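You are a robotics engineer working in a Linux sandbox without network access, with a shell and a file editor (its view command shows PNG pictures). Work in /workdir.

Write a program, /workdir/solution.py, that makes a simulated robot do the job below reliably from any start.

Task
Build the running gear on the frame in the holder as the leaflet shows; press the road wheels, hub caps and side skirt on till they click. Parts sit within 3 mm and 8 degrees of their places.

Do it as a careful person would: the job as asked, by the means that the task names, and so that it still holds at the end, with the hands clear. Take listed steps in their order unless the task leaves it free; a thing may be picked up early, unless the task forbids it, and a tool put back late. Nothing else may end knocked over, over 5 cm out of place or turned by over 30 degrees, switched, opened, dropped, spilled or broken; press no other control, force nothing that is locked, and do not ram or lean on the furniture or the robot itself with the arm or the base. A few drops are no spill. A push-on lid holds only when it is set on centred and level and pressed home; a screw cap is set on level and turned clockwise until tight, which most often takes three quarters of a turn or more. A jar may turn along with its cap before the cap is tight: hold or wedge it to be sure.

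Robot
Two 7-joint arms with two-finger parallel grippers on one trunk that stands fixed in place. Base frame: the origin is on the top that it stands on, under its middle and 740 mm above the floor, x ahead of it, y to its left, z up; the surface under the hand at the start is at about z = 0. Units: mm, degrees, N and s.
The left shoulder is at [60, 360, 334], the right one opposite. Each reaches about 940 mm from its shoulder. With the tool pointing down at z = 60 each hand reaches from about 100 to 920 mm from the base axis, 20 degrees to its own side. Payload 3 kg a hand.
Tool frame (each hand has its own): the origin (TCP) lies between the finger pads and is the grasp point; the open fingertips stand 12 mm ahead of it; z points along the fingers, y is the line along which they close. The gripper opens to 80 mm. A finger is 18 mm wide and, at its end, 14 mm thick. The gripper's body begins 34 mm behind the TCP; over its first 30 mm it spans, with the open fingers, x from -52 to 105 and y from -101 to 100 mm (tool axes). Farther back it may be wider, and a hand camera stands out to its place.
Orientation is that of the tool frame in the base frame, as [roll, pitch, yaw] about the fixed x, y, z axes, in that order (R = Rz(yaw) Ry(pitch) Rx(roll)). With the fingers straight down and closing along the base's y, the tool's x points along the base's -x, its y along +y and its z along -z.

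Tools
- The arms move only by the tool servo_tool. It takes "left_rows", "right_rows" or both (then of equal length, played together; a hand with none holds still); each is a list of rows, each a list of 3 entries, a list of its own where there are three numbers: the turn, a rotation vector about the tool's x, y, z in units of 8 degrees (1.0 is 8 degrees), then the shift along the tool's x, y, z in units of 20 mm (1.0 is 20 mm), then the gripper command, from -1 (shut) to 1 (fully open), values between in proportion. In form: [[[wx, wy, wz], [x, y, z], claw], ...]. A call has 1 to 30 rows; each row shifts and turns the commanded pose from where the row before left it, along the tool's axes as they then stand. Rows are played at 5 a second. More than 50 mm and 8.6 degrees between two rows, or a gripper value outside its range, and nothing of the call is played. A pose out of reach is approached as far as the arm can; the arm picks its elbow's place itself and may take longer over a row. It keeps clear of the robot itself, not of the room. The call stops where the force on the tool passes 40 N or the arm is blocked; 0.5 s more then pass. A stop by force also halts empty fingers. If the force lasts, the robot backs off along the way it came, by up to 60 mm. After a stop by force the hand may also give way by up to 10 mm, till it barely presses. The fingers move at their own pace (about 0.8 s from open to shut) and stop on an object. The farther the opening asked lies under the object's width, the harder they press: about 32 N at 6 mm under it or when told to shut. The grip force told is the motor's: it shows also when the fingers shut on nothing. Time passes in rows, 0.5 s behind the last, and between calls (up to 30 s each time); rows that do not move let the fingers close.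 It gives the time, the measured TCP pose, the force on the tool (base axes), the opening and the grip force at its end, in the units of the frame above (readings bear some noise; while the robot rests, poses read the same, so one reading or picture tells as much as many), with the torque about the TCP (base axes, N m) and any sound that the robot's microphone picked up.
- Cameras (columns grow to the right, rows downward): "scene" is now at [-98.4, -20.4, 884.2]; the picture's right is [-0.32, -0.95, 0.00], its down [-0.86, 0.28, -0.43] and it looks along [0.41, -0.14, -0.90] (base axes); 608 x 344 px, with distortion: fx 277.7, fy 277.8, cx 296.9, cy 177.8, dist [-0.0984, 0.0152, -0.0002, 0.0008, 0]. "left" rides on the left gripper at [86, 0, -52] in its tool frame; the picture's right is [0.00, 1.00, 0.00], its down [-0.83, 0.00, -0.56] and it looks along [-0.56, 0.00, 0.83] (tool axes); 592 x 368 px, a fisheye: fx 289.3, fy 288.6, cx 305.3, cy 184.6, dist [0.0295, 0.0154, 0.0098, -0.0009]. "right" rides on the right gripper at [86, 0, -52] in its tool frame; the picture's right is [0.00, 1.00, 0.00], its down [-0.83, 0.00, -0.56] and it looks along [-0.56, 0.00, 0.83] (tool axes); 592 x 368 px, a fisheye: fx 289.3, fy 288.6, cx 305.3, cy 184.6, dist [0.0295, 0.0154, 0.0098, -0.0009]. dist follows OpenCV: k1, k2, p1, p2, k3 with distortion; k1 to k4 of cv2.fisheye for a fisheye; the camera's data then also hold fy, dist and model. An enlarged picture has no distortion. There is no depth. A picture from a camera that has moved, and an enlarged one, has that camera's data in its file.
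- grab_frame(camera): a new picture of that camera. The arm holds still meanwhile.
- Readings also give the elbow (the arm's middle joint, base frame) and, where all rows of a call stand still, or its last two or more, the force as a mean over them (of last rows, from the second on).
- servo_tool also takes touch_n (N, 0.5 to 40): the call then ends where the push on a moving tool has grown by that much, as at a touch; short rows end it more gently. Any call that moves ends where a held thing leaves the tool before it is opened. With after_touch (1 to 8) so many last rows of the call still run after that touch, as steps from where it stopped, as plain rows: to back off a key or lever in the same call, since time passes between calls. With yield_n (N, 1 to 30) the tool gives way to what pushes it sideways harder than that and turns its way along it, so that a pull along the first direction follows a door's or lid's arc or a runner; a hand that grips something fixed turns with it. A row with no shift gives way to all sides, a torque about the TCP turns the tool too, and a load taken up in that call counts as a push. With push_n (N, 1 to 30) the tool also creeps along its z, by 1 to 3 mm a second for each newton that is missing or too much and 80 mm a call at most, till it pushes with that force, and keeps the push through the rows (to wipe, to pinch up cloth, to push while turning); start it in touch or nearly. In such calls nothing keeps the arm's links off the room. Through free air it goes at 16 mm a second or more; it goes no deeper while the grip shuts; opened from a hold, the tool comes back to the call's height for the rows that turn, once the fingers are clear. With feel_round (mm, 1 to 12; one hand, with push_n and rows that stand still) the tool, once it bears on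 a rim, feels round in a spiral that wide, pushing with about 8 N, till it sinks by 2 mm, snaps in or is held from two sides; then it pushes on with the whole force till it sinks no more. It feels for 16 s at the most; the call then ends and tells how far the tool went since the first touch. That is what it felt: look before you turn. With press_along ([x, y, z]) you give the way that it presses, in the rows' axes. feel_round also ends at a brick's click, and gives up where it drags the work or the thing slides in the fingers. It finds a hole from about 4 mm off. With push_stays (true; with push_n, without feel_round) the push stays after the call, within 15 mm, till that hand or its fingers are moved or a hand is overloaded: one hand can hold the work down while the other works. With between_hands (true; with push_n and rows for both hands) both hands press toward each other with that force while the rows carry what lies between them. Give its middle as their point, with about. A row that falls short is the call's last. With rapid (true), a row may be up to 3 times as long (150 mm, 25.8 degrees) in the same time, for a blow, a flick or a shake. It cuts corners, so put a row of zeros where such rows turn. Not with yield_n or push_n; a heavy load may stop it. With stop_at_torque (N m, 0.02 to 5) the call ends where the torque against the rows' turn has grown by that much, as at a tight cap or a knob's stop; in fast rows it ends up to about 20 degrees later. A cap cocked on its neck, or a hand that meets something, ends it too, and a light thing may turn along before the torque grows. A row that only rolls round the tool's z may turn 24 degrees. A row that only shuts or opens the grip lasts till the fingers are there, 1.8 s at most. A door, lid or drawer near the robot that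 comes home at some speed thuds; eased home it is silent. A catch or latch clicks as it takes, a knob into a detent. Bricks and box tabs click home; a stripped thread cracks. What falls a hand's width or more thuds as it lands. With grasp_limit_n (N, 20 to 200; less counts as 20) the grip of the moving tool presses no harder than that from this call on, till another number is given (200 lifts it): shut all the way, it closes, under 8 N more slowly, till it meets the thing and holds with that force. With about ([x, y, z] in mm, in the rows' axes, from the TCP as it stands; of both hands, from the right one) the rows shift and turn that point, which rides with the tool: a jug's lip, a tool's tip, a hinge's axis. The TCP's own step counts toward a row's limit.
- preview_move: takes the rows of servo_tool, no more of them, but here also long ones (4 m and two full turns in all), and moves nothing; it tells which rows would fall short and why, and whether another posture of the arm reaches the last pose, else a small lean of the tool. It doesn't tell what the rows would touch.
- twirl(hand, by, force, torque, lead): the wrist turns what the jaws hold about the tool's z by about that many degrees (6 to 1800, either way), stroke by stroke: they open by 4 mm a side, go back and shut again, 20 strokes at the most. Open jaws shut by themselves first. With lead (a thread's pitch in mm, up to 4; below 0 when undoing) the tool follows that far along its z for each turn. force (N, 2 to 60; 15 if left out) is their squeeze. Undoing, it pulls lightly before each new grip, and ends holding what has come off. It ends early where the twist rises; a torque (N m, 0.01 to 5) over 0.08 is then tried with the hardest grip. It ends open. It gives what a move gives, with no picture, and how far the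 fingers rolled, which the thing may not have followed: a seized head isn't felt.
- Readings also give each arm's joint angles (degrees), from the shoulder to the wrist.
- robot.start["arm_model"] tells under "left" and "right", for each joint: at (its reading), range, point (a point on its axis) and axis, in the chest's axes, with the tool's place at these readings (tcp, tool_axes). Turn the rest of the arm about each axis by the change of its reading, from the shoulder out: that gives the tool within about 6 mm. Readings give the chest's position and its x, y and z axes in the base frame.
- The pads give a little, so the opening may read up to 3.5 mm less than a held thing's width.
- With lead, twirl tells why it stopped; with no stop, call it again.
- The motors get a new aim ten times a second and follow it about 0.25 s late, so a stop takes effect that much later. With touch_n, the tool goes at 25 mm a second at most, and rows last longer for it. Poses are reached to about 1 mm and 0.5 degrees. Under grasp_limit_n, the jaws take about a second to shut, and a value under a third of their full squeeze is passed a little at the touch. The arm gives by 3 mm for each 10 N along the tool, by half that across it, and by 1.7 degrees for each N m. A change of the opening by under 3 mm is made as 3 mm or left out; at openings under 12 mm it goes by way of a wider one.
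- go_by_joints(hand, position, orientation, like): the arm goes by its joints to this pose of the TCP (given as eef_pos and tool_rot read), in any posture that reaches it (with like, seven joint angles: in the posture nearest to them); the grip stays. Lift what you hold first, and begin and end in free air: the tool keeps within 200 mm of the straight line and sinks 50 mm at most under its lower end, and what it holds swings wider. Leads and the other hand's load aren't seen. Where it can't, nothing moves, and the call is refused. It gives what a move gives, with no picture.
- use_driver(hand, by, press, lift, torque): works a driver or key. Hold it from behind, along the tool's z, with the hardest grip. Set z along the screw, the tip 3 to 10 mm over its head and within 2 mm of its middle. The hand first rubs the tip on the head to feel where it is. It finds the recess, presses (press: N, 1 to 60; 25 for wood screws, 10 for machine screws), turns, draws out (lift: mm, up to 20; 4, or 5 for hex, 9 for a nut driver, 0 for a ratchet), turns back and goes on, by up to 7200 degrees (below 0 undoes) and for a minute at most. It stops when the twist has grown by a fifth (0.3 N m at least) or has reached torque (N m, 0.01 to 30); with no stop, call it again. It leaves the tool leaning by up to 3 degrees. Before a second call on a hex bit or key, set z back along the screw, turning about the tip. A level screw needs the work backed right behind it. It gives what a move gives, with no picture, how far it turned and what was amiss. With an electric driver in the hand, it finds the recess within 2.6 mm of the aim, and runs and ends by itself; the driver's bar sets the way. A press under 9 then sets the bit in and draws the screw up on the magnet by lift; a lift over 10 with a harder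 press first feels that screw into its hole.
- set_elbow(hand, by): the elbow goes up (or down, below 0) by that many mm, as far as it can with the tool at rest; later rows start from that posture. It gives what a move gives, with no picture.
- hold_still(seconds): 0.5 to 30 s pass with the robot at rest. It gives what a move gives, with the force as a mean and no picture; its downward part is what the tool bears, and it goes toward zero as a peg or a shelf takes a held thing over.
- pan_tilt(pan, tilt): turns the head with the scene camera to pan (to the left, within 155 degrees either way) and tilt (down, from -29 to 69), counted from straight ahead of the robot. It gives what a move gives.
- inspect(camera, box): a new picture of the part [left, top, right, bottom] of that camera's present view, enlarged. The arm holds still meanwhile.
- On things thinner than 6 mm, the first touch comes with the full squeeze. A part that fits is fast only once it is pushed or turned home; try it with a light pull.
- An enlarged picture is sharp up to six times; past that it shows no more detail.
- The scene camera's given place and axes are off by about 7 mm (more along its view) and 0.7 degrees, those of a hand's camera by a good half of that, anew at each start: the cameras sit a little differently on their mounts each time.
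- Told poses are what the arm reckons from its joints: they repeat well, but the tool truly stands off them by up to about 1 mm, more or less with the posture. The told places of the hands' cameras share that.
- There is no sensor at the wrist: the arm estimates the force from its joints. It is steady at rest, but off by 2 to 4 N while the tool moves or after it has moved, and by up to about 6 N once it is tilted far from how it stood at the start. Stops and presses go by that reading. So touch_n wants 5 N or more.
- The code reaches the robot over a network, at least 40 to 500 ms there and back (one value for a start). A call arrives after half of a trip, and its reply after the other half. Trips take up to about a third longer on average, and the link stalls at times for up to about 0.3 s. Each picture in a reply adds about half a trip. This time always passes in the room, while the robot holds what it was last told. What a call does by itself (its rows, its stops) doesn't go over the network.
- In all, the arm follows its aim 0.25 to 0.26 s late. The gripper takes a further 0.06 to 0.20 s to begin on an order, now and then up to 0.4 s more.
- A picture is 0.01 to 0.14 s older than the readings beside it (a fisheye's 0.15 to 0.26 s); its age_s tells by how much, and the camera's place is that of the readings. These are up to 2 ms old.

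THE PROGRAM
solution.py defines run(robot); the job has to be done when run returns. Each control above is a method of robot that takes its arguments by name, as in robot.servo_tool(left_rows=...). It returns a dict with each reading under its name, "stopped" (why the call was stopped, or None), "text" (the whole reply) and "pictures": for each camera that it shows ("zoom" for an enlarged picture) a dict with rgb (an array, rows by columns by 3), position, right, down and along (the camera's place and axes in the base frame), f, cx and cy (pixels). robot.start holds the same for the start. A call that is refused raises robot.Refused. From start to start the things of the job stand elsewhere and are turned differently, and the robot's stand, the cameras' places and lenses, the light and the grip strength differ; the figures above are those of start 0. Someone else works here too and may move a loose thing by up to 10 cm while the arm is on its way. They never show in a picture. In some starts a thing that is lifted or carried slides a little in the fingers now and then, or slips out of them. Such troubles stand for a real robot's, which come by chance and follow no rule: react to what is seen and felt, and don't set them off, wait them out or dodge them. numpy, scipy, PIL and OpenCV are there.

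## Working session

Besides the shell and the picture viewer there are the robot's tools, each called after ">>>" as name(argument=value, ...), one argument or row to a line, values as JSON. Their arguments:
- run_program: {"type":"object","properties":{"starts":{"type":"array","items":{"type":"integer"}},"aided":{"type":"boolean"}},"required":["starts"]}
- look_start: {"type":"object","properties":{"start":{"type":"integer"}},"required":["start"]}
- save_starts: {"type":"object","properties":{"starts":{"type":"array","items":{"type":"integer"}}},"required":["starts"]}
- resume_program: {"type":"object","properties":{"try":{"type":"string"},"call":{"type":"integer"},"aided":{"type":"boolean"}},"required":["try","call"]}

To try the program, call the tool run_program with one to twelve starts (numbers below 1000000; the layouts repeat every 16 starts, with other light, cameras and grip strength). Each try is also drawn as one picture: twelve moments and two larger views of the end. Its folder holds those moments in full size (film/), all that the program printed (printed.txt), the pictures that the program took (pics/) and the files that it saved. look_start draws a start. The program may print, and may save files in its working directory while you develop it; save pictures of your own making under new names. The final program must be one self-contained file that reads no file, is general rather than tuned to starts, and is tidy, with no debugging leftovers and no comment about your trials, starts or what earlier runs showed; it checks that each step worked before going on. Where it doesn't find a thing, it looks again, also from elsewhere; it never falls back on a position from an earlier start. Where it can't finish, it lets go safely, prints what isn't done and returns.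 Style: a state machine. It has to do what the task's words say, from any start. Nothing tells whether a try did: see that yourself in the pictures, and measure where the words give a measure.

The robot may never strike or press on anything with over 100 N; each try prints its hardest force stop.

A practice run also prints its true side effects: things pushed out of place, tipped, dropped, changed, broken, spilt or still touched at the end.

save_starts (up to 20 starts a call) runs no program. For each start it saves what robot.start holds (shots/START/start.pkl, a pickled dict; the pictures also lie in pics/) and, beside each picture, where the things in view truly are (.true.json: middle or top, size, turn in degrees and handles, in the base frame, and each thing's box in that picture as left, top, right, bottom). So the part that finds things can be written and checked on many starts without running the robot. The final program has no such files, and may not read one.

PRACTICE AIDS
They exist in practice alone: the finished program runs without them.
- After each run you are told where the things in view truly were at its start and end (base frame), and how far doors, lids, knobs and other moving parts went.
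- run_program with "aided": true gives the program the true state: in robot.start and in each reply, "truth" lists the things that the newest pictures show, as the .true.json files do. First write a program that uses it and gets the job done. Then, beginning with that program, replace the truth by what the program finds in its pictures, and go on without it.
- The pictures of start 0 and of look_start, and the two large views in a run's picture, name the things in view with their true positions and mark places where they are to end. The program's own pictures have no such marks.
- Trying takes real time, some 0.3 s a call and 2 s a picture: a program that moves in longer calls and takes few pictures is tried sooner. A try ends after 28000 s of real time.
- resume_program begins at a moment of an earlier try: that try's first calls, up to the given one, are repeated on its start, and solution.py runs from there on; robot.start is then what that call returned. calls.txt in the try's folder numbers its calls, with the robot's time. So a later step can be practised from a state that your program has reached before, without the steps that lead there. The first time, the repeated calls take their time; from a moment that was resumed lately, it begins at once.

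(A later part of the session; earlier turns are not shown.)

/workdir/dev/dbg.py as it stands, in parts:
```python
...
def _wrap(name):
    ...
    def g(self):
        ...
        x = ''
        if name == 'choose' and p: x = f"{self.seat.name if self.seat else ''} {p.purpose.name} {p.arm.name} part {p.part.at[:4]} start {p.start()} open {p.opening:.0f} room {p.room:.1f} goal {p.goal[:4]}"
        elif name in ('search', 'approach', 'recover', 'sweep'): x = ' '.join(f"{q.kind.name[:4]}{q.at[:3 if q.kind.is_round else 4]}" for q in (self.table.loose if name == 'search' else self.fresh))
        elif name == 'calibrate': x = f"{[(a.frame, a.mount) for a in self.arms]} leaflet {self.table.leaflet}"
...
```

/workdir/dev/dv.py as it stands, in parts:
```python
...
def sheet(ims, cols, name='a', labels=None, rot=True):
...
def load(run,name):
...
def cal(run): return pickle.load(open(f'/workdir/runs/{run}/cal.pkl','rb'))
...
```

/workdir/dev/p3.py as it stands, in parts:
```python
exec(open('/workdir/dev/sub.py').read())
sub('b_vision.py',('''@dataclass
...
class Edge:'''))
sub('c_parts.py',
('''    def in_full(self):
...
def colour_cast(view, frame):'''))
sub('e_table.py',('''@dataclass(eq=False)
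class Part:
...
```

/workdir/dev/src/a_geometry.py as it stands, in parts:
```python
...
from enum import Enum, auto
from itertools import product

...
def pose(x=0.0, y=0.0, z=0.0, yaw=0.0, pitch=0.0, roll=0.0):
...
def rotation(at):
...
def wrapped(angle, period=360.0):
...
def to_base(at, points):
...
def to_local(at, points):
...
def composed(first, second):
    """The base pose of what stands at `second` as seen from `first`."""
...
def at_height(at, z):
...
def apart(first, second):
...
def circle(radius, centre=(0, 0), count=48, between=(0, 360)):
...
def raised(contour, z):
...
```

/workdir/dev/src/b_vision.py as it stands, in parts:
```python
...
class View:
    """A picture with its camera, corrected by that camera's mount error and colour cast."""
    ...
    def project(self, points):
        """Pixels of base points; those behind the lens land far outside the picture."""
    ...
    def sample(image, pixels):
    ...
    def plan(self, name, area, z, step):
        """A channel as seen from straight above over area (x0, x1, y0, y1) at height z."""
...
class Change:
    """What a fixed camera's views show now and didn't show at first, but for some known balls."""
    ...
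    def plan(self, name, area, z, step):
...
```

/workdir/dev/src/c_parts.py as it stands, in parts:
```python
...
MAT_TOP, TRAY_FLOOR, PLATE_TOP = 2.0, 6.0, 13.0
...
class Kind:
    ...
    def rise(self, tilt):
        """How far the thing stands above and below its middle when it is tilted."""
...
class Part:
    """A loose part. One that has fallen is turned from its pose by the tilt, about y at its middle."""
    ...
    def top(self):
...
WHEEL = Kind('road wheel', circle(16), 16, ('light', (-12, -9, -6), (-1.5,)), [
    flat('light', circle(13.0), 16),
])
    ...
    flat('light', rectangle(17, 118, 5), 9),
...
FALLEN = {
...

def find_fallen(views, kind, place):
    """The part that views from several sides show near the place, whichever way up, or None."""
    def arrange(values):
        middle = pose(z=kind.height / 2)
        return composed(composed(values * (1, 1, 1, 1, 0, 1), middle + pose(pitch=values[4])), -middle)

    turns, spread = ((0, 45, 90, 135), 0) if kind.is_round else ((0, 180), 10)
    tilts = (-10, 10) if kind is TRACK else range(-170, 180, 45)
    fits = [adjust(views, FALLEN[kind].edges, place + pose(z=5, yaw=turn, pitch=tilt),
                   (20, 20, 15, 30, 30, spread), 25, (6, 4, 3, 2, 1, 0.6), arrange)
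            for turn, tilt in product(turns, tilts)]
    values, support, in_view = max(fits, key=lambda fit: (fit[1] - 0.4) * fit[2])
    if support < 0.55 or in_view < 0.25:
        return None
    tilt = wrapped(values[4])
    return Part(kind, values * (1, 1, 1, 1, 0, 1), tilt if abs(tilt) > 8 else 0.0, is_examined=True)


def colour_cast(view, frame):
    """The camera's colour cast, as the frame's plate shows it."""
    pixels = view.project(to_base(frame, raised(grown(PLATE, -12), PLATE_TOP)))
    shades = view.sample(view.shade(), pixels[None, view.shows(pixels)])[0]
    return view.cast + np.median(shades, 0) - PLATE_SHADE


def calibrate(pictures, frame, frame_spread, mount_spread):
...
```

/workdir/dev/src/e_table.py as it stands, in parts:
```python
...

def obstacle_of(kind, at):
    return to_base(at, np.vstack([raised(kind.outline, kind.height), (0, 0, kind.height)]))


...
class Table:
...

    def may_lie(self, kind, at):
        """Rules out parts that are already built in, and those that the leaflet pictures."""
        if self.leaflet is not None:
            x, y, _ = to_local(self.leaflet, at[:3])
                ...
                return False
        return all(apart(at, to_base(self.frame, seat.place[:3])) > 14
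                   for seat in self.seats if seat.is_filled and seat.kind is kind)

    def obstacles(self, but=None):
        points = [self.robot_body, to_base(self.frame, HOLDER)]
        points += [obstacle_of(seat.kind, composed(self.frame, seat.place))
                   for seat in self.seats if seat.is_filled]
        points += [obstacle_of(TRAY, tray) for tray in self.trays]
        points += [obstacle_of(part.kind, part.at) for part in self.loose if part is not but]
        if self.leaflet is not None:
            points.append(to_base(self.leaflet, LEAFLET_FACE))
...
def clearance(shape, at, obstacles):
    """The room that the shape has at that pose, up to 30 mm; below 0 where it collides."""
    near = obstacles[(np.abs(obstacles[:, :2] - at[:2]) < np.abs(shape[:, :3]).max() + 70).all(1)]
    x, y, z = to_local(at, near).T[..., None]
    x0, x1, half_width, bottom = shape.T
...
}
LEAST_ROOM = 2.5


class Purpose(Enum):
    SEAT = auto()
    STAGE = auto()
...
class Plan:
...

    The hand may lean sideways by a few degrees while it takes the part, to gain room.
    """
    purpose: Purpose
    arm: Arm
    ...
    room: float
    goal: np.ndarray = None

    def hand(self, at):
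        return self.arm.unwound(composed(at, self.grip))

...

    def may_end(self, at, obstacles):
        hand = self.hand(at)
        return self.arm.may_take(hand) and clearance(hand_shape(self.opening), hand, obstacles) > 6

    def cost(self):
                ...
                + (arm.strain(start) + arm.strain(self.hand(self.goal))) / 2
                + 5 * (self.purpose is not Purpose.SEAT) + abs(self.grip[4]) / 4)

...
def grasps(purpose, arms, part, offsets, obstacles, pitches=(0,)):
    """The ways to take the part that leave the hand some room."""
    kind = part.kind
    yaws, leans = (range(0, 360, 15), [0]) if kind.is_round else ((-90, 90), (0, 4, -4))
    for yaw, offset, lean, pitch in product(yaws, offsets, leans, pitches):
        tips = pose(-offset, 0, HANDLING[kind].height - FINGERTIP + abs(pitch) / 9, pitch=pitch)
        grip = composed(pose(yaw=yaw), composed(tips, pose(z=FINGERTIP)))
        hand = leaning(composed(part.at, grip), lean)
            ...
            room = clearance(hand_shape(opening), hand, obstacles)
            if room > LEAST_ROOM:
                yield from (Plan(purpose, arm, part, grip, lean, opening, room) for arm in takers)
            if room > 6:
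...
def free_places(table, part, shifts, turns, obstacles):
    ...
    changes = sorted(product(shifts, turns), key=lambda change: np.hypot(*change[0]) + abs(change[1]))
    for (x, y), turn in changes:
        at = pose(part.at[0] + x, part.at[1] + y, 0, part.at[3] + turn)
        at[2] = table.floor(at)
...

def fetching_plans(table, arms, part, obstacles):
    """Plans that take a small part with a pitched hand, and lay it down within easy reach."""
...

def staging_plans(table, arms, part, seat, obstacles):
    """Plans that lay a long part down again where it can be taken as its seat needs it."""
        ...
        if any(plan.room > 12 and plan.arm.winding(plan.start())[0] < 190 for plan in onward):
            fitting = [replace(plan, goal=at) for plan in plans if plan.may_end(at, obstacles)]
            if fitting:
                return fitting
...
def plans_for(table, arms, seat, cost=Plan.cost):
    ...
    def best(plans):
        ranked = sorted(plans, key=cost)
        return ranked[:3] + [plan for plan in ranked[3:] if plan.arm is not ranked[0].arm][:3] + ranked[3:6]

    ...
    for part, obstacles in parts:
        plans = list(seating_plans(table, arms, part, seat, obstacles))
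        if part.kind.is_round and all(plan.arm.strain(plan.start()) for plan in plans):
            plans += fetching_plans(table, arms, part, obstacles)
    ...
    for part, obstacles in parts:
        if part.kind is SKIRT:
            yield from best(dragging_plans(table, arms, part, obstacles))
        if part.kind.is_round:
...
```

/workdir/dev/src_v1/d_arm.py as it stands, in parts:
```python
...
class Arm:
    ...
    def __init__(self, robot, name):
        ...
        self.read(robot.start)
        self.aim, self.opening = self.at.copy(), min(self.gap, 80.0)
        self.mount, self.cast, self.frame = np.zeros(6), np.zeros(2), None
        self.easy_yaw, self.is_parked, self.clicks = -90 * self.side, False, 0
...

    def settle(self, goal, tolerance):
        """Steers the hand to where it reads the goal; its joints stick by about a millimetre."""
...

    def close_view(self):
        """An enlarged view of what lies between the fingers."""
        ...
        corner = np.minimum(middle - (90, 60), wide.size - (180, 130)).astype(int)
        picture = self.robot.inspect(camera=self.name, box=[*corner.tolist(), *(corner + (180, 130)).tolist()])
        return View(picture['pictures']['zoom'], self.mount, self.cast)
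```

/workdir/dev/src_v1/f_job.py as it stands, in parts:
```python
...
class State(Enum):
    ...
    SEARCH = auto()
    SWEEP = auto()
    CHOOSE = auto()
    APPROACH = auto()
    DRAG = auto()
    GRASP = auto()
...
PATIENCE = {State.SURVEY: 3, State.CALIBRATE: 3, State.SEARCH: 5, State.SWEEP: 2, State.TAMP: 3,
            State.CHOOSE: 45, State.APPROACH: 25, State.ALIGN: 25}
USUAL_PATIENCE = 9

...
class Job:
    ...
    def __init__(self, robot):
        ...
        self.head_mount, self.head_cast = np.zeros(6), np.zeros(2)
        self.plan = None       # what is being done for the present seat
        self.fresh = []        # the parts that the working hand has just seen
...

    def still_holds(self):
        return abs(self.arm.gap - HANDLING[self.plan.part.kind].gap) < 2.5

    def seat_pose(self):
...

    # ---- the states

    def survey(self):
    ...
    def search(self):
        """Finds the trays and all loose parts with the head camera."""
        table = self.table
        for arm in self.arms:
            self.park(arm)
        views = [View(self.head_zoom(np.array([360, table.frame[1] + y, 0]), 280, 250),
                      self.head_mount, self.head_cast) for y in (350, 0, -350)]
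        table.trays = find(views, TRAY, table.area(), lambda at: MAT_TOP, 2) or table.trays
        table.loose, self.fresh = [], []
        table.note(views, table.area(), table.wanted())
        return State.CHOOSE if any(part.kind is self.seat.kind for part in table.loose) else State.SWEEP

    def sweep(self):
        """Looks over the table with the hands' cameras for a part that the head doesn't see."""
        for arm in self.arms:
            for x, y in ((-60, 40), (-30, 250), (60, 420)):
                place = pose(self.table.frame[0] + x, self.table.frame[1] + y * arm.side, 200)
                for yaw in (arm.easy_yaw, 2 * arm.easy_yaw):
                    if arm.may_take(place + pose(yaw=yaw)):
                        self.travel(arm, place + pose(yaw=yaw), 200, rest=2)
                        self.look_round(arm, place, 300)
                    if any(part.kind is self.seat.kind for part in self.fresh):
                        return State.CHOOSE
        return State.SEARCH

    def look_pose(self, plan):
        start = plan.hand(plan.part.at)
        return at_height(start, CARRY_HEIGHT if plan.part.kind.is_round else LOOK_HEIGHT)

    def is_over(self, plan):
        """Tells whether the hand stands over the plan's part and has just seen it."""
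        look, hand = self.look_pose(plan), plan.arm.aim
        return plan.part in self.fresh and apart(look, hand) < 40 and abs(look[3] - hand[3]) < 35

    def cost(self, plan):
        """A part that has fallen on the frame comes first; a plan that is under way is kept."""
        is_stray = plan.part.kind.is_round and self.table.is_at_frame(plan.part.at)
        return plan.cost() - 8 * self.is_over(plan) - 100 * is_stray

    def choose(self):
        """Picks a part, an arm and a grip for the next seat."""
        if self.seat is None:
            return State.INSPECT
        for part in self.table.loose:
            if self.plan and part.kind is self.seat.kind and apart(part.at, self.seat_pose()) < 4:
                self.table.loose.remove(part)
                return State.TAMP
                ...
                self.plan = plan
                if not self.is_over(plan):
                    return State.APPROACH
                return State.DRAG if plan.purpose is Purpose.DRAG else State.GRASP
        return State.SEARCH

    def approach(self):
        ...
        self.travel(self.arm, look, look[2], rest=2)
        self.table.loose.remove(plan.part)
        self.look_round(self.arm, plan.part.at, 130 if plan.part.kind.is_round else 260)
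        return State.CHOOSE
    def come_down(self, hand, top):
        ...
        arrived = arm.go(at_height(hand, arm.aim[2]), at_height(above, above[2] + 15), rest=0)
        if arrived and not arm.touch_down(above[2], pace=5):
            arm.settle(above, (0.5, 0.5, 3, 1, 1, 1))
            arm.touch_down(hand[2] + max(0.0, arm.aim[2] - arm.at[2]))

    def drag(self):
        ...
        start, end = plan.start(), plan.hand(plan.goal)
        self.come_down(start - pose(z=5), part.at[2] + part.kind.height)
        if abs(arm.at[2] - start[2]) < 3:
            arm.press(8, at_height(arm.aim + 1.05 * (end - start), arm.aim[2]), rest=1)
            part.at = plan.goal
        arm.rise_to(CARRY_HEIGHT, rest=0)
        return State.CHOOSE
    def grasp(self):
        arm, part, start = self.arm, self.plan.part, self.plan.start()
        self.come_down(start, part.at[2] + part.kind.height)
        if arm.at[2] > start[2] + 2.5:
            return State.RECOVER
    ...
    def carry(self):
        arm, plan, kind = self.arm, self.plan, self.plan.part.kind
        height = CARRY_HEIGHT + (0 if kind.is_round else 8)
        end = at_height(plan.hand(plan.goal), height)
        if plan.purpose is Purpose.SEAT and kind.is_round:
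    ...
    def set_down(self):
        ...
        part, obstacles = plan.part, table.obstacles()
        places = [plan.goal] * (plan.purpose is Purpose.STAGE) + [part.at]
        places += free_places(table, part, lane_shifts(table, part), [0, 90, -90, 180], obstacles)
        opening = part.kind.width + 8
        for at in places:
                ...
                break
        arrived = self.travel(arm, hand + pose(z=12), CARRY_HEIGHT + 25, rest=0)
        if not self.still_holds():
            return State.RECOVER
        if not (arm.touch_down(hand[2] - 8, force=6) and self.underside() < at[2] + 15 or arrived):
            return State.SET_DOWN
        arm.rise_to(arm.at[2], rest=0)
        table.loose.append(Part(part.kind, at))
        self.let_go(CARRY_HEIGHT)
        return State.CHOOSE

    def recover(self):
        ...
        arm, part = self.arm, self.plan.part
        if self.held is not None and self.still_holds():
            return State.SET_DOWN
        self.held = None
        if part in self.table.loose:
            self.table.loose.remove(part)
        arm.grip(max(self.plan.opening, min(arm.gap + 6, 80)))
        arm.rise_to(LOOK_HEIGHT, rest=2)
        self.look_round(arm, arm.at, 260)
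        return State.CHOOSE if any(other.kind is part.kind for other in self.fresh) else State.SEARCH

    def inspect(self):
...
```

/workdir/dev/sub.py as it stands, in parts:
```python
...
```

```bash
cd /workdir; cat > /tmp/p1.py <<'EOF'
exec(open('/workdir/dev/sub.py').read())
between('c_parts.py','def find_fallen','def colour_cast','''def find_fallen(views, kind, place):
    """The part that views from several sides show near the place, whichever way up, or None."""
    def arrange(values):
        middle = pose(z=kind.height / 2)
        return composed(composed(values * (1, 1, 1, 1, 0, 1), middle + pose(pitch=values[4])), -middle)

    def fit(guess, span):
        spread = 20, 20, 15, 30, 30, 0 if kind.is_round else 10
        return adjust(views, FALLEN[kind].edges, guess, spread, span, (6, 4, 3, 2, 1, 0.6), arrange)

    def best(fits):
        return max(fits, key=lambda fit: (fit[1] - 0.4) * fit[2])

    turns = range(0, 180, 45 if kind.is_round else 180 if kind is SKIRT else 360)
    tilts = range(-170, 180, 45) if kind.is_round else range(-80, 81, 40)
    first = best(fit(place + pose(z=5, yaw=turn, pitch=tilt), 25) for turn, tilt in product(turns, tilts))
    flips = [pose(pitch=180)] * (kind.is_round or abs(first[0][4]) > 60)
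    values, support, in_view = best([first, *(fit(first[0] + flip, 0) for flip in flips)])
    if support < 0.62 or in_view < 0.25:
        return None
    tilt = wrapped(values[4])
    return Part(kind, values * (1, 1, 1, 1, 0, 1), tilt if abs(tilt) > 8 else 0.0, is_examined=True)


''')
sub('c_parts.py',("turns = range(0, 180, 45 if kind.is_round else 180 if kind is SKIRT else 360)\n    tilts = range(-170, 180, 45) if kind.is_round else range(-80, 81, 40)\n",
"turns = (0, 45, 90, 135) if kind.is_round else (0, 180)\n    tilts = range(-170, 180, 45) if kind.is_round else range(-80, 81, 40)\n"))

# arm
between('d_arm.py','    def close_view','\0' if False else '        picture = self.robot.inspect','''    def close_view(self, point=(0, 0, 0), size=(180, 130)):
        """An enlarged view round a point in the hand's frame."""
        wide = View(self.robot.start['pictures'][self.name], self.mount)
        middle = wide.project(to_base(self.first_at, point))
        corner = np.clip(middle - np.divide(size, 2) + (0, 5), 0, wide.size - size).astype(int)
''')
sub('d_arm.py',("*(corner + (180, 130)).tolist()","*(corner + size).tolist()"),
("        self.aim, self.opening = self.at.copy(), min(self.gap, 80.0)\n","        self.aim, self.first_at, self.opening = self.at.copy(), self.at, min(self.gap, 80.0)\n"))

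# table
sub('e_table.py',
('''    def may_lie(self, kind, at):
        """Rules out parts that are already built in, and those that the leaflet pictures."""
''','''    def known(self):
        """All parts whose places are known, built in or loose."""
        return [Part(seat.kind, composed(self.frame, seat.place))
                for seat in self.seats if seat.is_filled] + self.loose

    def may_lie(self, kind, at):
        """Rules out parts that are built in or closely examined, and those that the leaflet pictures."""
'''),
('''        return all(apart(at, to_base(self.frame, seat.place[:3])) > 14
                   for seat in self.seats if seat.is_filled and seat.kind is kind)
''','''        return all(apart(at, part.at) > 14 for part in self.known()
                   if part.kind is kind and (part.is_examined or part not in self.loose))
'''),
('''        points += [obstacle_of(seat.kind, composed(self.frame, seat.place))
                   for seat in self.seats if seat.is_filled]
        points += [obstacle_of(TRAY, tray) for tray in self.trays]
        points += [obstacle_of(part.kind, part.at) for part in self.loose if part is not but]
''','''        points += [obstacle_of(Part(TRAY, tray)) for tray in self.trays]
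        points += [obstacle_of(part) for part in self.known() if part is not but]
'''),
('''def obstacle_of(kind, at):
    return to_base(at, np.vstack([raised(kind.outline, kind.height), (0, 0, kind.height)]))
''','''def obstacle_of(part):
    return to_base(part.at, raised(np.vstack([part.kind.outline, np.zeros(4)]), part.top() - part.at[2]))
'''),
('''    near = obstacles[(np.abs(obstacles[:, :2] - at[:2]) < np.abs(shape[:, :3]).max() + 70).all(1)]
''','''    reach = np.abs(shape[:, :3]).max() + 70 + 2 * abs(at[4])
    near = obstacles[(np.abs(obstacles[:, :2] - at[:2]) < reach).all(1)]
    if abs(at[4]) > 15:
        near = np.vstack([near[near[:, 2] > depth] - (0, 0, depth) for depth in (0, 12, 24)])
'''),
('''LEAST_ROOM = 2.5
''','''LEAST_ROOM = 2.5

# How far the hand may pitch and roll with its fingertips on the table.
PITCHES, ROLL = np.array([-32, -20, -12, 0, 12, 20, 32, 48]), 25
'''),
('''    The hand may lean sideways by a few degrees while it takes the part, to gain room.
''','''    The hand may lean sideways by a few degrees while it takes the part, to gain room.
    A fallen part still has the plan's tilt at the goal.
'''),
('''    goal: np.ndarray = None

''','''    goal: np.ndarray = None
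    tilt: float = 0.0

'''),
('''    def may_end(self, at, obstacles):
        hand = self.hand(at)
''','''    def ending_at(self, place):
        """The plan that lays the part on the place, as nearly upright as the hand can tip it."""
        kind, fallen = self.part.kind, rotation(pose(pitch=self.part.tilt))
        yaw, limits = (self.grip[3], PITCHES[[0, -1]] - self.grip[4]) if kind.is_round else (0, (-ROLL, ROLL))
        x, _, z = fallen[:, 2] @ rotation(pose(yaw=yaw))
        turn = composed(pose(yaw=yaw, pitch=np.clip(-np.degrees(np.arctan2(x, z)), *limits)), pose(yaw=-yaw))
        tilt = np.degrees(np.arccos(np.clip(rotation(turn)[2] @ fallen[:, 2], -1, 1)))
        middle = composed(place, turn + pose(z=kind.rise(tilt)))
        return replace(self, goal=composed(middle, pose(z=-kind.height / 2)), tilt=tilt)

    def may_end(self, obstacles):
        hand = self.hand(self.goal)
'''),
("+ abs(self.grip[4]) / 4)","+ abs(self.grip[4]) / 4 + self.tilt / 2)"),
('''    kind = part.kind
    yaws, leans = (range(0, 360, 15), [0]) if kind.is_round else ((-90, 90), (0, 4, -4))
    for yaw, offset, lean, pitch in product(yaws, offsets, leans, pitches):
        tips = pose(-offset, 0, HANDLING[kind].height - FINGERTIP + abs(pitch) / 9, pitch=pitch)
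''','''    kind, rise = part.kind, part.kind.rise(part.tilt)
    yaws, leans = (range(0, 360, 15), [0]) if kind.is_round else ((-90, 90), (0, 4, -4))
    lowest = HANDLING[kind].height - FINGERTIP + kind.height / 2 - rise
    heights = {lowest, lowest + max(0, rise - 9) * (1 if kind.is_round else 2.5)}
    least_room = 0 if part.is_examined else LEAST_ROOM
    for yaw, offset, lean, pitch, height in product(yaws, offsets, leans, pitches, heights):
        tips = pose(-offset, 0, height + abs(pitch) / 9, pitch=pitch)
'''),
("            if room > LEAST_ROOM:\n                yield from (Plan(","            if room > least_room:\n                yield from (Plan("),
('''    for (x, y), turn in changes:
        at = pose(part.at[0] + x''','''    for (x, y), turn in changes:
        at = pose(part.at[0] + x'''),
('''            fitting = [replace(plan, goal=at) for plan in plans if plan.may_end(at, obstacles)]
''','''            fitting = [plan for plan in (plan.ending_at(at) for plan in plans) if plan.may_end(obstacles)]
'''),
("ranked[3:] if plan.arm is not ranked[0].arm][:3] + ranked[3:6]","ranked[3:] if plan.arm is not ranked[0].arm][:3] + ranked[3:99:8]"),
("        plans = list(seating_plans(table, arms, part, seat, obstacles))\n","        plans = [] if part.tilt else list(seating_plans(table, arms, part, seat, obstacles))\n"),
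("        if part.kind is SKIRT:\n","        if part.kind is SKIRT and not part.tilt:\n"),
)
between('e_table.py','def fetching_plans','def staging_plans','''def benches(table, arm, part, obstacles):
    """Roomy places where the arm may pitch its hand either way: the nearest for each of some yaws."""
    def suits(hand):
        return not arm.strain(hand) and arm.may_take(hand) and clearance(hand_shape(48), hand, obstacles) > 6

    roomy = np.array([(-45, 45, 45, 14), (-25, 25, 25, 1)])
    places = [at for at in free_places(table, part, table_shifts(table, part), [0], obstacles)
              if clearance(roomy, at, obstacles) > 0]
    for yaw in arm.easy_yaw + np.array([0, 45, -45, 90, -90, 180]):
        yield from islice((pose(*at[:3], yaw) for at in places if all(
            suits(pose(*at[:3], yaw, pitch) + pose(z=14)) for pitch in (0, PITCHES[0], PITCHES[-1]))), 1)


def fetching_plans(table, arms, part, obstacles):
    """Plans that take a small part with a pitched hand, and stand it up within easy reach."""
    for arm in arms:
        plans = list(grasps(Purpose.STAGE, [arm], part, [0], obstacles, PITCHES))
        for bench in islice(benches(table, arm, part, obstacles), 2) if plans else ():
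            yield from (plan.ending_at(bench - pose(yaw=plan.grip[3])) for plan in plans)


def looks_at(table, arm, kind, place):
    """Up to three poses from which the arm's camera sees the place from different sides."""
    def suits(look):
        return arm.strain(look) < 15 and arm.may_take(look) and clearance(hand_shape(80), look, obstacles) > 8

    obstacles, looks = table.obstacles(), []
    for turn in (0, 60, -60, 120, -120, 180):
        over = arm.unwound(pose(*place[:2], 100 if kind.is_round else 190, arm.easy_yaw + turn))
        looks += islice(filter(suits, (composed(over, pose(x)) for x in (0, -40, 40, -80, -120))), 1)
    return sorted(looks[:3], key=lambda look: look[3])


''')
sub('a_geometry.py',("from itertools import product","from itertools import islice, product"))

# job
sub('f_job.py',
("    SWEEP = auto()\n","    SWEEP = auto()\n    HUNT = auto()\n    EXAMINE = auto()\n"),
("State.CHOOSE: 45, State.APPROACH: 25, State.ALIGN: 25}\nUSUAL_PATIENCE = 9","State.CHOOSE: 45, State.APPROACH: 25, State.ALIGN: 25, State.EXAMINE: 25}\nUSUAL_PATIENCE = 12"),
("        self.plan = None       #","        self.first_views = []  # the table as the head saw it before any part was moved\n        self.suspects = []     # places where a lost part may lie\n        self.plan = None       #"),
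('''    def still_holds(self):
        return abs(self.arm.gap - HANDLING[self.plan.part.kind].gap) < 2.5
''','''    def holds_anything(self):
        return self.held is not None and self.arm.gap > 2

    def still_holds(self):
        """Tells whether the fingers hold the part, and squarely unless it has fallen."""
        part, gap = self.plan.part, self.arm.gap
        return gap > 2 if part.tilt else abs(gap - HANDLING[part.kind].gap) < 2.5
'''),
('''    # ---- the states
''','''    def table_views(self):
        """The whole table as the head sees it, with both hands out of the way."""
        for arm in self.arms:
            self.park(arm)
        return [View(self.head_zoom(np.array([360, self.table.frame[1] + y, 0]), 280, 250),
                     self.head_mount, self.head_cast) for y in (350, 0, -350)]

    # ---- the states
'''),
('''        table = self.table
        for arm in self.arms:
            self.park(arm)
        views = [View(self.head_zoom(np.array([360, table.frame[1] + y, 0]), 280, 250),
                      self.head_mount, self.head_cast) for y in (350, 0, -350)]
''','''        table, views = self.table, self.table_views()
        self.first_views = self.first_views or views
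'''),
("        table.loose, self.fresh = [], []\n","        table.loose, self.fresh = [part for part in table.loose if part.is_examined], []\n"),
('''                        return State.CHOOSE
        return State.SEARCH
''','''                        return State.CHOOSE
        return State.HUNT

    def hunt(self):
        """Looks for a part that has fallen, by what has changed on the table."""
        table, kind = self.table, self.seat.kind
        balls = [(part.at[:3] + (0, 0, z), kind.width / 2 + 5)
                 for part in table.known() if part.kind is kind for z in (0, kind.height)]
        change = Change(self.table_views(), self.first_views, balls)
        self.suspects = [lowered(change, kind, place, table.floor(place))
                         for place in likely_places(change, FALLEN[kind], table.area(), MAT_TOP, 3)]
        if self.plan and self.plan.part.kind is kind:
            self.suspects.append(self.plan.part.at * (1, 1, 1, 1, 0, 0))
        return State.EXAMINE

    def examine(self):
        """Looks at a suspect place from several sides, to see whether and how the part lies there."""
        if not self.suspects:
            return State.SEARCH
        table, kind, place = self.table, self.seat.kind, self.suspects.pop(0)
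        arm, looks = max(((arm, looks_at(table, arm, kind, place)) for arm in self.arms),
                         key=lambda choice: (len(choice[1]), -apart(place, choice[0].base)))
        arm.opening, self.fresh, views = 80.0, [], []
        for look in looks:
            self.travel(arm, look, look[2], rest=2)
            middle = to_local(arm.at, place[:3] + (0, 0, kind.height / 2))
            views.append(arm.close_view(middle, (200, 150)) if kind.is_round else arm.view())
        part = find_fallen(views, kind, place) if len(views) > 1 else None
        if part is None or any(np.linalg.norm((part.at - other.at)[:3]) < 6 for other in table.known()
                               if other.kind.is_round == kind.is_round):
            return State.EXAMINE
        table.loose.append(part)
        return State.CHOOSE
'''),
('''        start = plan.hand(plan.part.at)
        return at_height(start, CARRY_HEIGHT if plan.part.kind.is_round else LOOK_HEIGHT)
''','''        height = CARRY_HEIGHT if plan.part.kind.is_round else LOOK_HEIGHT
        return at_height(plan.hand(plan.part.at), max(height, plan.part.top() + 40))
'''),
('''        """A part that has fallen on the frame comes first; a plan that is under way is kept."""
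        is_stray = plan.part.kind.is_round and self.table.is_at_frame(plan.part.at)
''','''        """A part that has fallen comes first; a plan that is under way is kept."""
        is_stray = plan.part.is_examined or self.table.is_at_frame(plan.part.at)
'''),
('''            if self.plan and part.kind is self.seat.kind and apart(part.at, self.seat_pose()) < 4:
''','''            if self.plan and part.kind is self.seat.kind and not part.tilt and apart(part.at, self.seat_pose()) < 4:
'''),
('''                if not self.is_over(plan):
                    return State.APPROACH
                return State.DRAG if plan.purpose is Purpose.DRAG else State.GRASP
        return State.SEARCH
''','''                return self.taking_state() if self.is_over(plan) else State.APPROACH
        return State.SEARCH

    def taking_state(self):
        return State.DRAG if self.plan.purpose is Purpose.DRAG else State.GRASP
'''),
('''        self.table.loose.remove(plan.part)
        self.look_round(self.arm, plan.part.at''','''        if plan.part.is_examined:
            return self.taking_state()
        self.table.loose.remove(plan.part)
        self.look_round(self.arm, plan.part.at'''),
('''        if arrived and not arm.touch_down(above[2], pace=5):
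            arm.settle(above, (0.5, 0.5, 3, 1, 1, 1))
            arm.touch_down(hand[2] + max(0.0, arm.aim[2] - arm.at[2]))
''','''        if arrived and not arm.touches_twice(above[2], pace=5):
            arm.settle(above, (0.5, 0.5, 3, 1, 1, 1))
            arm.touches_twice(hand[2] + max(0.0, arm.aim[2] - arm.at[2]))
'''),
("self.come_down(start - pose(z=5), part.at[2] + part.kind.height)","self.come_down(start - pose(z=5), part.top())"),
("            part.at = plan.goal\n","            part.at, part.is_examined = plan.goal, False\n"),
("self.come_down(start, part.at[2] + part.kind.height)\n        if arm.at[2] > start[2] + 2.5:","self.come_down(start, part.top())\n        if arm.at[2] > start[2] + (4 if part.is_examined else 2.5):"),
("        height = CARRY_HEIGHT + (0 if kind.is_round else 8)\n","        height = CARRY_HEIGHT + (25 if plan.part.is_examined else 0 if kind.is_round else 8)\n"),
("        places = [plan.goal] * (plan.purpose is Purpose.STAGE) + [part.at]\n","        places = [plan.goal] * (plan.purpose is Purpose.STAGE) + [part.at] * (not table.is_at_frame(part.at))\n"),
('''        arrived = self.travel(arm, hand + pose(z=12), CARRY_HEIGHT + 25, rest=0)
        if not self.still_holds():
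            return State.RECOVER
        if not (arm.touch_down(hand[2] - 8, force=6) and self.underside() < at[2] + 15 or arrived):
            return State.SET_DOWN
        arm.rise_to(arm.at[2], rest=0)
        table.loose.append(Part(part.kind, at))
        self.let_go(CARRY_HEIGHT)
        return State.CHOOSE
''','''        arrived = self.travel(arm, hand + pose(z=15), CARRY_HEIGHT + 25, rest=0)
        if not self.holds_anything():
            return State.RECOVER
        if not (arm.touch_down(hand[2] - 12, force=6) and self.underside() < at[2] + 18 or arrived):
            return State.SET_DOWN
        arm.rise_to(arm.at[2], rest=0)
        lies_as_planned = plan.purpose is Purpose.STAGE and not part.tilt and self.still_holds()
        self.let_go(CARRY_HEIGHT)
        plan.part = Part(part.kind, at)
        table.loose += [plan.part] * lies_as_planned
        return State.CHOOSE if lies_as_planned else State.HUNT
'''),
('''        if self.held is not None and self.still_holds():
            return State.SET_DOWN
        self.held = None
        if part in self.table.loose:
            self.table.loose.remove(part)
        arm.grip(max(self.plan.opening, min(arm.gap + 6, 80)))
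        arm.rise_to(LOOK_HEIGHT, rest=2)
        self.look_round(arm, arm.at, 260)
        return State.CHOOSE if any(other.kind is part.kind for other in self.fresh) else State.SEARCH
''','''        if self.holds_anything():
            return State.SET_DOWN
        self.held, was_missed = None, part in self.table.loose
        if was_missed:
            self.table.loose.remove(part)
        arm.grip(max(self.plan.opening, min(arm.gap + 6, 80)))
        arm.rise_to(LOOK_HEIGHT, rest=2)
        if was_missed and not part.is_examined:
            self.look_round(arm, arm.at, 260)
            if any(other.kind is part.kind for other in self.fresh):
                return State.CHOOSE
        return State.HUNT
'''),
("            if self.held is not None and self.still_holds():\n                self.set_down()","            if self.holds_anything():\n                self.set_down()"),
)
sub('d_arm.py',('''    def settle(self''','''    def touches_twice(self, z, **options):
        """As touch_down, but the joints' friction is not taken for a touch, as it doesn't come again."""
        return self.touch_down(z, **options) and (self.at[2] < z + 2.5 or self.touch_down(z, **options))

    def settle(self'''))
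sub('../dbg.py',("elif name in ('search', 'approach'","elif name == 'hunt': x = ' '.join(str(q[:4]) for q in self.suspects)\n        elif name == 'examine': x = ' '.join(f'{q.kind.name} {q.at} tilt {q.tilt:.0f}' for q in self.table.loose if q.is_examined)\n        elif name in ('search', 'approach'"),
(' goal {p.goal[:4]}"',' end {p.hand(p.goal)} tilt {p.part.tilt:.0f}>{p.tilt:.0f}"'))
EOF
python3 /tmp/p1.py; cat dev/src/[a-f]_*.py > /tmp/s.py; python3 -m pyflakes /tmp/s.py; cat dev/t15.py; grep -n "stop " runs/025_start59/log.txt | grep -v "stop None" | cut -c1-260 | head -20
```

```text
exec(open('t5.py').read())
class R: pass
def arms_for(s):
    r=R(); r.start=pickle.load(open(f'/workdir/shots/{s}/start.pkl','rb')); A=[Arm(r,n) for n in('left','right')]
    for a in A: a.aim=a.at=pose(400,380*a.side,450,-90*a.side); a.is_parked=True
    return A
def table_for(s):
    T=[]
    for f in glob.glob(f'/workdir/shots/{s}/pics/*.true.json'):
        for t in json.load(open(f))['things']:
            if t['name'] in KEY and not any(u['name']==t['name'] and apart(u['centre'],t['centre'])<5 for u in T): T.append(t)
    P=lambda t,z:pose(*t['centre'][:2],z,wrapped(t['yaw']+90))
    tb=Table(P([t for t in T if KEY[t["name"]] is FRAME][0],0),arms_for(s))
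    for t in T:
        k=KEY[t['name']]
        if k is TRAY: tb.trays.append(pose(*t['centre'][:2],2,t['yaw']))
        elif k is LEAFLET: tb.leaflet=composed(P(t,0),pose(-66.5))
        elif k is not FRAME: tb.loose.append(Part(k,P(t,t['foot_top_z'][0])*[1,1,1,not k.is_round,0,0]))
    return tb
if __name__=='__main__':
  for s in range(16):
    A=arms_for(s); tb=table_for(s); out=[]; t0=time.time()
    for seat in tb.seats:
        for k in range(4):
            p=next(plans_for(tb,A,seat),None)
            if p is None: out.append('NONE '+seat.name); break
            st=p.start()
            if not seat.kind.is_round: out.append(f"| {seat.name[:5]} {p.purpose.name} {p.arm.name[0]} off{np.hypot(*p.grip[:2]):.0f} u{p.arm.winding(st)[0]:.0f} r{p.room:.1f} o{p.opening-seat.kind.width:.0f} L{p.lean}"+('' if p.purpose is Purpose.SEAT else f" d{np.round((p.goal-p.part.at)[[0,1,3]]).astype(int).tolist()}"))
            else: out.append(f"{p.arm.name[0]}{st[3]+90*p.arm.side:.0f}"+(f"!{apart(st,p.arm.base):.0f}" if p.arm.strain(st) else "")+(f"[F p{p.grip[4]:.0f} r{p.room:.0f} d{np.round((p.goal-p.part.at)[:2]).astype(int).tolist()}]" if p.purpose is Purpose.STAGE else ""))
            p.arm.at=p.hand(p.goal)
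            for a in A:
                a.is_parked=a is not p.arm
            if p.purpose is Purpose.SEAT: tb.loose.remove(p.part); break
            p.part.at=p.goal
        seat.is_filled=True
    print(s,' '.join(out),round(time.time()-t0,1))
16:      #44 {'touch_n': 9} pos [367.9  10.6  30.8] F [ 0.1 -1.   1. ] gap 31.3 heard None stop stopped in row 7 (left hand): the force on the tool changed by as much as was asked; the commanded pose now li
19:      #46 {} pos [368.7  10.1  27.7] F [ 0. -1.  0.] gap 31.0 heard None stop stopped in row 2 (left hand): the force on the tool passed its limit at 40 N (the readings are from after the 
36:      #68 {'touch_n': 9} pos [367.9  49.7  31.2] F [-1.  -0.7 -0.4] gap 31.0 heard None stop stopped in row 7 (left hand): the force on the tool changed by as much as was asked; the commanded pose now li
55:      #94 {'touch_n': 9} pos [370.1  89.6  40.9] F [-0.9  0.   1.7] gap 30.4 heard None stop stopped in row 5 (right hand): the force on the tool changed by as much as was asked; the commanded pose now l
56:      #95 {'push_n': 10, 'feel_round': 3} pos [369.4  88.9  31.9] F [-1.2 -0.2  5.3] gap 30.4 heard None stop stopped in row 8 (right hand): it sank and bears again, or is held from two sides; the commanded pose is now t
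94:      #144 {'touch_n': 9} pos [370.  -71.1  39.7] F [-1.5 -0.2  1.7] gap 30.7 heard None stop stopped in row 4 (right hand): the force on the tool changed by as much as was asked; the commanded pose now l
95:      #145 {'push_n': 10, 'feel_round': 3} pos [368.4 -71.4  31.2] F [-1.2 -0.6  4.6] gap 30.4 heard None stop stopped in row 8 (right hand): it sank and bears again, or is held from two sides; the commanded pose is now t
127:      #184 {} pos [ 425.3 -337.6   74.9] F [0.4 0.4 0.6] gap 0.0 heard None stop stopped in row 4 (right hand): the held thing left the tool; the commanded pose is now the measured one
142:      #204 {'touch_n': 9} pos [ 381.7 -150.1   45.1] F [-1.  -0.7  0.9] gap 27.0 heard None stop stopped in row 7 (right hand): the force on the tool changed by as much as was asked; the commanded pose now l
143:      #205 {'push_n': 10, 'feel_round': 3} pos [ 380.5 -149.4   30.7] F [ 1.4 -0.6  2.8] gap 27.0 heard None stop stopped in row 8 (right hand): it sank and bears again, or is held from two sides; the commanded pose is now t
200:      #278 {'touch_n': 9} pos [ 381.5 -148.6   46.8] F [-1.2  0.4  4.1] gap 13.9 heard None stop stopped in row 5 (right hand): the force on the tool changed by as much as was asked; the commanded pose now l
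230:      #316 {'touch_n': 7.0} pos [486.2 -90.8  21.7] F [0.6 0.8 0.5] gap 49.9 heard None stop stopped in row 5 (right hand): the force on the tool changed by as much as was asked; the commanded pose now l
235:      #325 {'touch_n': 7.0} pos [486.8 -91.6  20. ] F [-0.3 -0.1  1.3] gap 49.9 heard None stop stopped in row 5 (right hand): the force on the tool changed by as much as was asked; the commanded pose now l
python3.13: No module named pyflakes
```

```bash
cd /workdir/dev; cat > /tmp/p2.py <<'EOF'
exec(open('/workdir/dev/sub.py').read())
sub('f_job.py',("        places += free_places(table, part, lane_shifts(table, part), [0, 90, -90, 180], obstacles)\n","        places += [*free_places(table, part, lane_shifts(table, part), [0, 90, -90, 180], obstacles), part.at]\n"))
EOF
python3 /tmp/p2.py; export OMP_NUM_THREADS=1; timeout 500 python3 t15.py | cut -c1-260 &
cat > t38.py <<'EOF'
exec(open('t15.py').read().rsplit("if __name__",1)[0])
import random
for s in range(16):
    A=arms_for(s); tb=table_for(s); random.seed(s); out=[]
    p=Part(WHEEL,tb.frame+pose(-11,0,13))
    for a in A:
        t0=time.time(); B=list(benches(tb,a,p,tb.obstacles())); out.append(f"{a.name[0]} "+' '.join(f"({b[0]-tb.frame[0]:.0f},{b[1]-tb.frame[1]:.0f},{b[2]:.0f},{b[3]-a.easy_yaw:.0f})" for b in B)+f" {time.time()-t0:.0f}s")
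    print(s,' | '.join(out),flush=True)
EOF
timeout 500 python3 t38.py > /tmp/o38; wait; cat /tmp/o38
```

```text
0 l0 l0!296 r0 r0 r0 r45[F p-20 r8 d[56, 569]] l0 r0 l0!298 r-0 NONE rear hub cap | track SEAT l off56 u203 r19.5 o16 L0 | side  DRAG r off0 u-26 r22.7 o46 L0 d[-16, 0, -7] | side  SEAT r off15 u57 r6.6 o6 L-4 11.2
1 l0 l-0 r0 r-0 r0!284 r-0 r0 l-0 r0 r0 | track SEAT r off56 u198 r21.6 o16 L0 | side  DRAG r off0 u-32 r18.0 o46 L0 d[-20, 0, -8] | side  STAGE r off0 u48 r7.2 o16 L-4 d[-231, 5, -25] | side  SEAT r off15 u182 r17.2 o16 L0 2.8
2 l0 l-0 r0 r0 r-0 r0 r0 l-0 r0 r-15 | track SEAT l off56 u18 r11.1 o16 L-4 | side  SEAT r off25 u64 r3.3 o6 L0 1.5
3 l0 l0 l0 r0 r0 l0 r0 l-0 l0 r15[F p-12 r30 d[30, 11]] r0 | track SEAT r off56 u24 r8.5 o16 L0 | side  SEAT l off15 u28 r7.0 o16 L0 4.8
4 l0 r0 r-0 r0 r0 r-0 r0 r0 r0 r45 | track SEAT l off56 u178 r25.6 o16 L0 | side  DRAG l off0 u-29 r15.0 o46 L0 d[-26, 0, 5] | side  SEAT l off15 u55 r6.7 o6 L0 1.8
5 r-0 l0 l0 r-15 l-0 r0 r-0 l0 l-0 l0 | track SEAT l off56 u11 r29.5 o16 L0 | side  DRAG l off0 u-48 r15.0 o46 L0 d[10, 0, -6] | side  SEAT l off15 u50 r6.4 o10 L4 1.5
6 l-0 l-0 l-0 r0 l0 l-30 r-0 l0 l15 NONE rear hub cap | track SEAT l off56 u199 r30.0 o16 L0 | side  DRAG l off0 u-39 r12.5 o46 L0 d[-38, 0, 2] | side  SEAT l off15 u48 r7.1 o6 L0 1.5
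7 l-0 l0 l0 r0 l0 l-15 l0 l0 l0 l-45 | track SEAT l off56 u190 r15.5 o16 L0 | side  DRAG l off0 u-44 r21.0 o46 L0 d[-14, 0, -7] | side  SEAT l off15 u53 r6.2 o6 L4 1.4
8 l-0 r0 r-0 l0 l-30 r30 l-0 l0!280 r-45 l-60 | track SEAT l off56 u32 r23.9 o16 L0 | side  SEAT r off15 u41 r3.3 o16 L-4 1.8
9 r0 r0 l0!297 l-0 l-0 r0 r-0 l-0!297 r0 NONE rear hub cap | track SEAT r off56 u32 r29.5 o16 L0 | side  DRAG r off0 u-44 r15.0 o46 L0 d[-14, 0, 2] | side  STAGE r off24 u48 r7.4 o16 L-4 d[-231, 13, -25] | side  SEAT r off15 u180 r17.5 o16 L0 2.2
10 r0 l0 l0 l-0 r0 l-45[F p-12 r7 d[61, 40]] l0 l0 l-0 l0!299 NONE rear hub cap | track SEAT r off56 u183 r29.1 o16 L0 | side  STAGE r off0 u68 r3.1 o16 L-4 d[-227, 26, 11] | side  SEAT l off15 u173 r17.5 o16 L0 12.9
11 l0 l0 r0 r0 r0!284 r0 r0 l0 r0 r0 | track SEAT r off56 u23 r25.5 o16 L0 | side  DRAG r off0 u-37 r15.0 o46 L0 d[-20, 0, 3] | side  SEAT r off15 u56 r4.0 o6 L-4 1.8
12 l-0 l0!297 r0 r0 l0 r0 r0 l0 l0!279[F p-12 r28 d[49, -7]] l0 l-15 | track SEAT r off56 u26 r10.8 o16 L0 | side  DRAG r off0 u-36 r15.0 o46 L0 d[-30, 0, -5] | side  SEAT r off15 u49 r7.5 o6 L0 5.7
13 r0 l0 l0 l0 l0 l-30 l0 l0 l-0 l-45 | track SEAT l off56 u179 r27.1 o16 L0 | side  DRAG l off0 u-39 r15.0 o46 L0 d[-16, 0, -6] | side  STAGE l off0 u56 r6.7 o6 L0 d[-221, 12, -25] | side  SEAT r off15 u178 r17.5 o16 L0 2.1
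14 r0 l0 r0 l-0 r30 l-30[F p-12 r8 d[32, 55]] l-15 l-0 l-0 r0 l-60 | track SEAT l off48 u-3 r26.5 o16 L0 | side  SEAT r off25 u42 r4.7 o16 L-4 7.8
15 r0 l0 l0!291 l-0 r0 l-30[F p-12 r16 d[75, 61]] l0 l0 l-0 l-60!715[F p0 r16 d[17, 94]] l-15 l-15[F p-20 r19 d[-18, -635]] l0 | track SEAT l off56 u-4 r21.3 o16 L0 | side  DRAG l off0 u-35 r15.0 o46 L0 d[-32, 0, 3] | side  SEAT l off15 u51 r5.5 o6 L0 13.0
0 l (70,380,2,0) (90,360,2,-45) (50,360,2,180) 0s | r (90,340,2,90) 0s
1 l (-110,-160,2,0) 1s | r  0s
2 l (-110,-160,2,0) 1s | r  1s
3 l  1s | r  1s
4 l (-150,-220,2,45) 1s | r  0s
5 l  0s | r  1s
6 l (-110,-160,2,0) 0s | r (90,-360,2,180) 0s
7 l  0s | r (-110,200,2,0) (90,-380,2,45) (70,-380,2,180) 1s
8 l  0s | r (70,-300,2,0) (90,-380,2,45) (70,-320,2,180) 0s
9 l  0s | r  0s
10 l (-130,-140,2,90) 1s | r (90,-360,2,180) 1s
11 l (-110,-160,2,0) (-130,-220,2,45) 1s | r  1s
12 l  0s | r  0s
13 l  0s | r (-110,160,2,0) (90,-360,2,45) (90,-300,2,180) 1s
14 l (-190,-140,2,-90) 1s | r (50,-260,2,0) (90,-280,2,45) (90,-380,2,-90) (90,-240,2,180) 0s
15 l  1s | r (-110,160,2,0) (90,-320,2,45) (90,-360,2,-90) (90,-300,2,180) 1s
```

```bash
cd /workdir/dev; cat > t39.py <<'EOF'
exec(open('t15.py').read().rsplit("if __name__",1)[0])
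ims=[]
for s in (3,5,9,12):
    tb=table_for(s); O=tb.obstacles(); im=np.full((330,760,3),255,np.uint8)
    for x,y,z in O[np.argsort(O[:,2])]:
        c=(0,0,255) if z<15 else (255,0,0) if z<50 else (0,160,0)
        cv2.circle(im,(int(380-y/2),int(330-x/2)),1,c,-1)
    for b in (360,-360): cv2.circle(im,(int(380-b/2),300),150,(200,200,200),1)
    ims.append(im)
sheet(ims,2,rot=False)
EOF
python3 t39.py
```

```text
(no output)
```

View /workdir/pics/a.png

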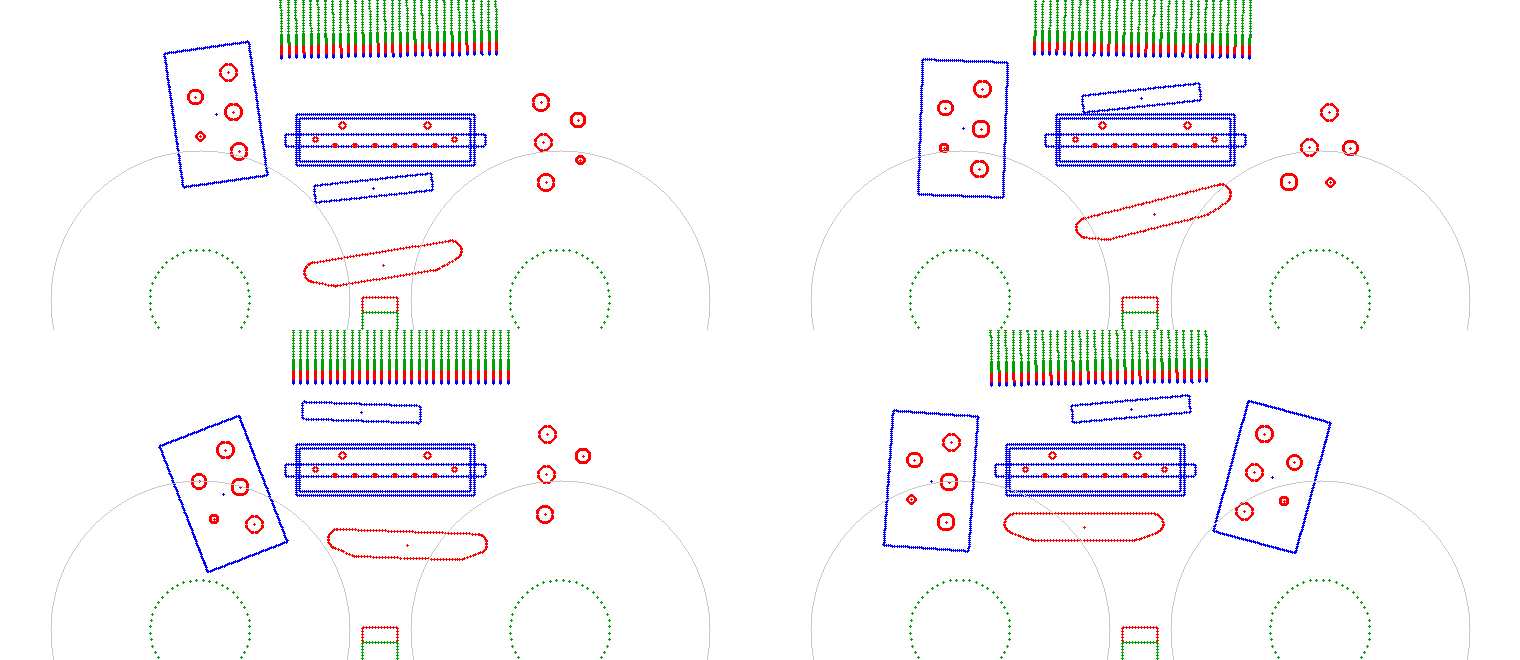

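```bash
cd /workdir/dev; cat > t40.py <<'EOF'
exec(open('dv.py').read())
ims=[]
for run in ('025_start48','025_start51','025_start58','025_start53'):
    f=sorted(glob.glob(f'/workdir/runs/{run}/pics/*_scene.png')); p=load(run,os.path.basename(f[-1])[:-4]); v=View(p); fr=cal(run)['scene'][0]
    x,y=np.meshgrid(np.arange(1000,-100,-2.5),np.arange(900,-900,-2.5),indexing='ij')
    im=View.sample(p['rgb'],v.project(np.stack([x,y,0*x],-1))).copy()
    for dx in (-190,220):
        for dy in (-480,480): cv2.circle(im,(int((900-fr[1]-dy)/2.5),int((1000-fr[0]-dx)/2.5)),4,(255,0,255),-1)
    ims.append(im)
sheet(ims,2,rot=False)
EOF
python3 t40.py
```

```text
(no output)
```

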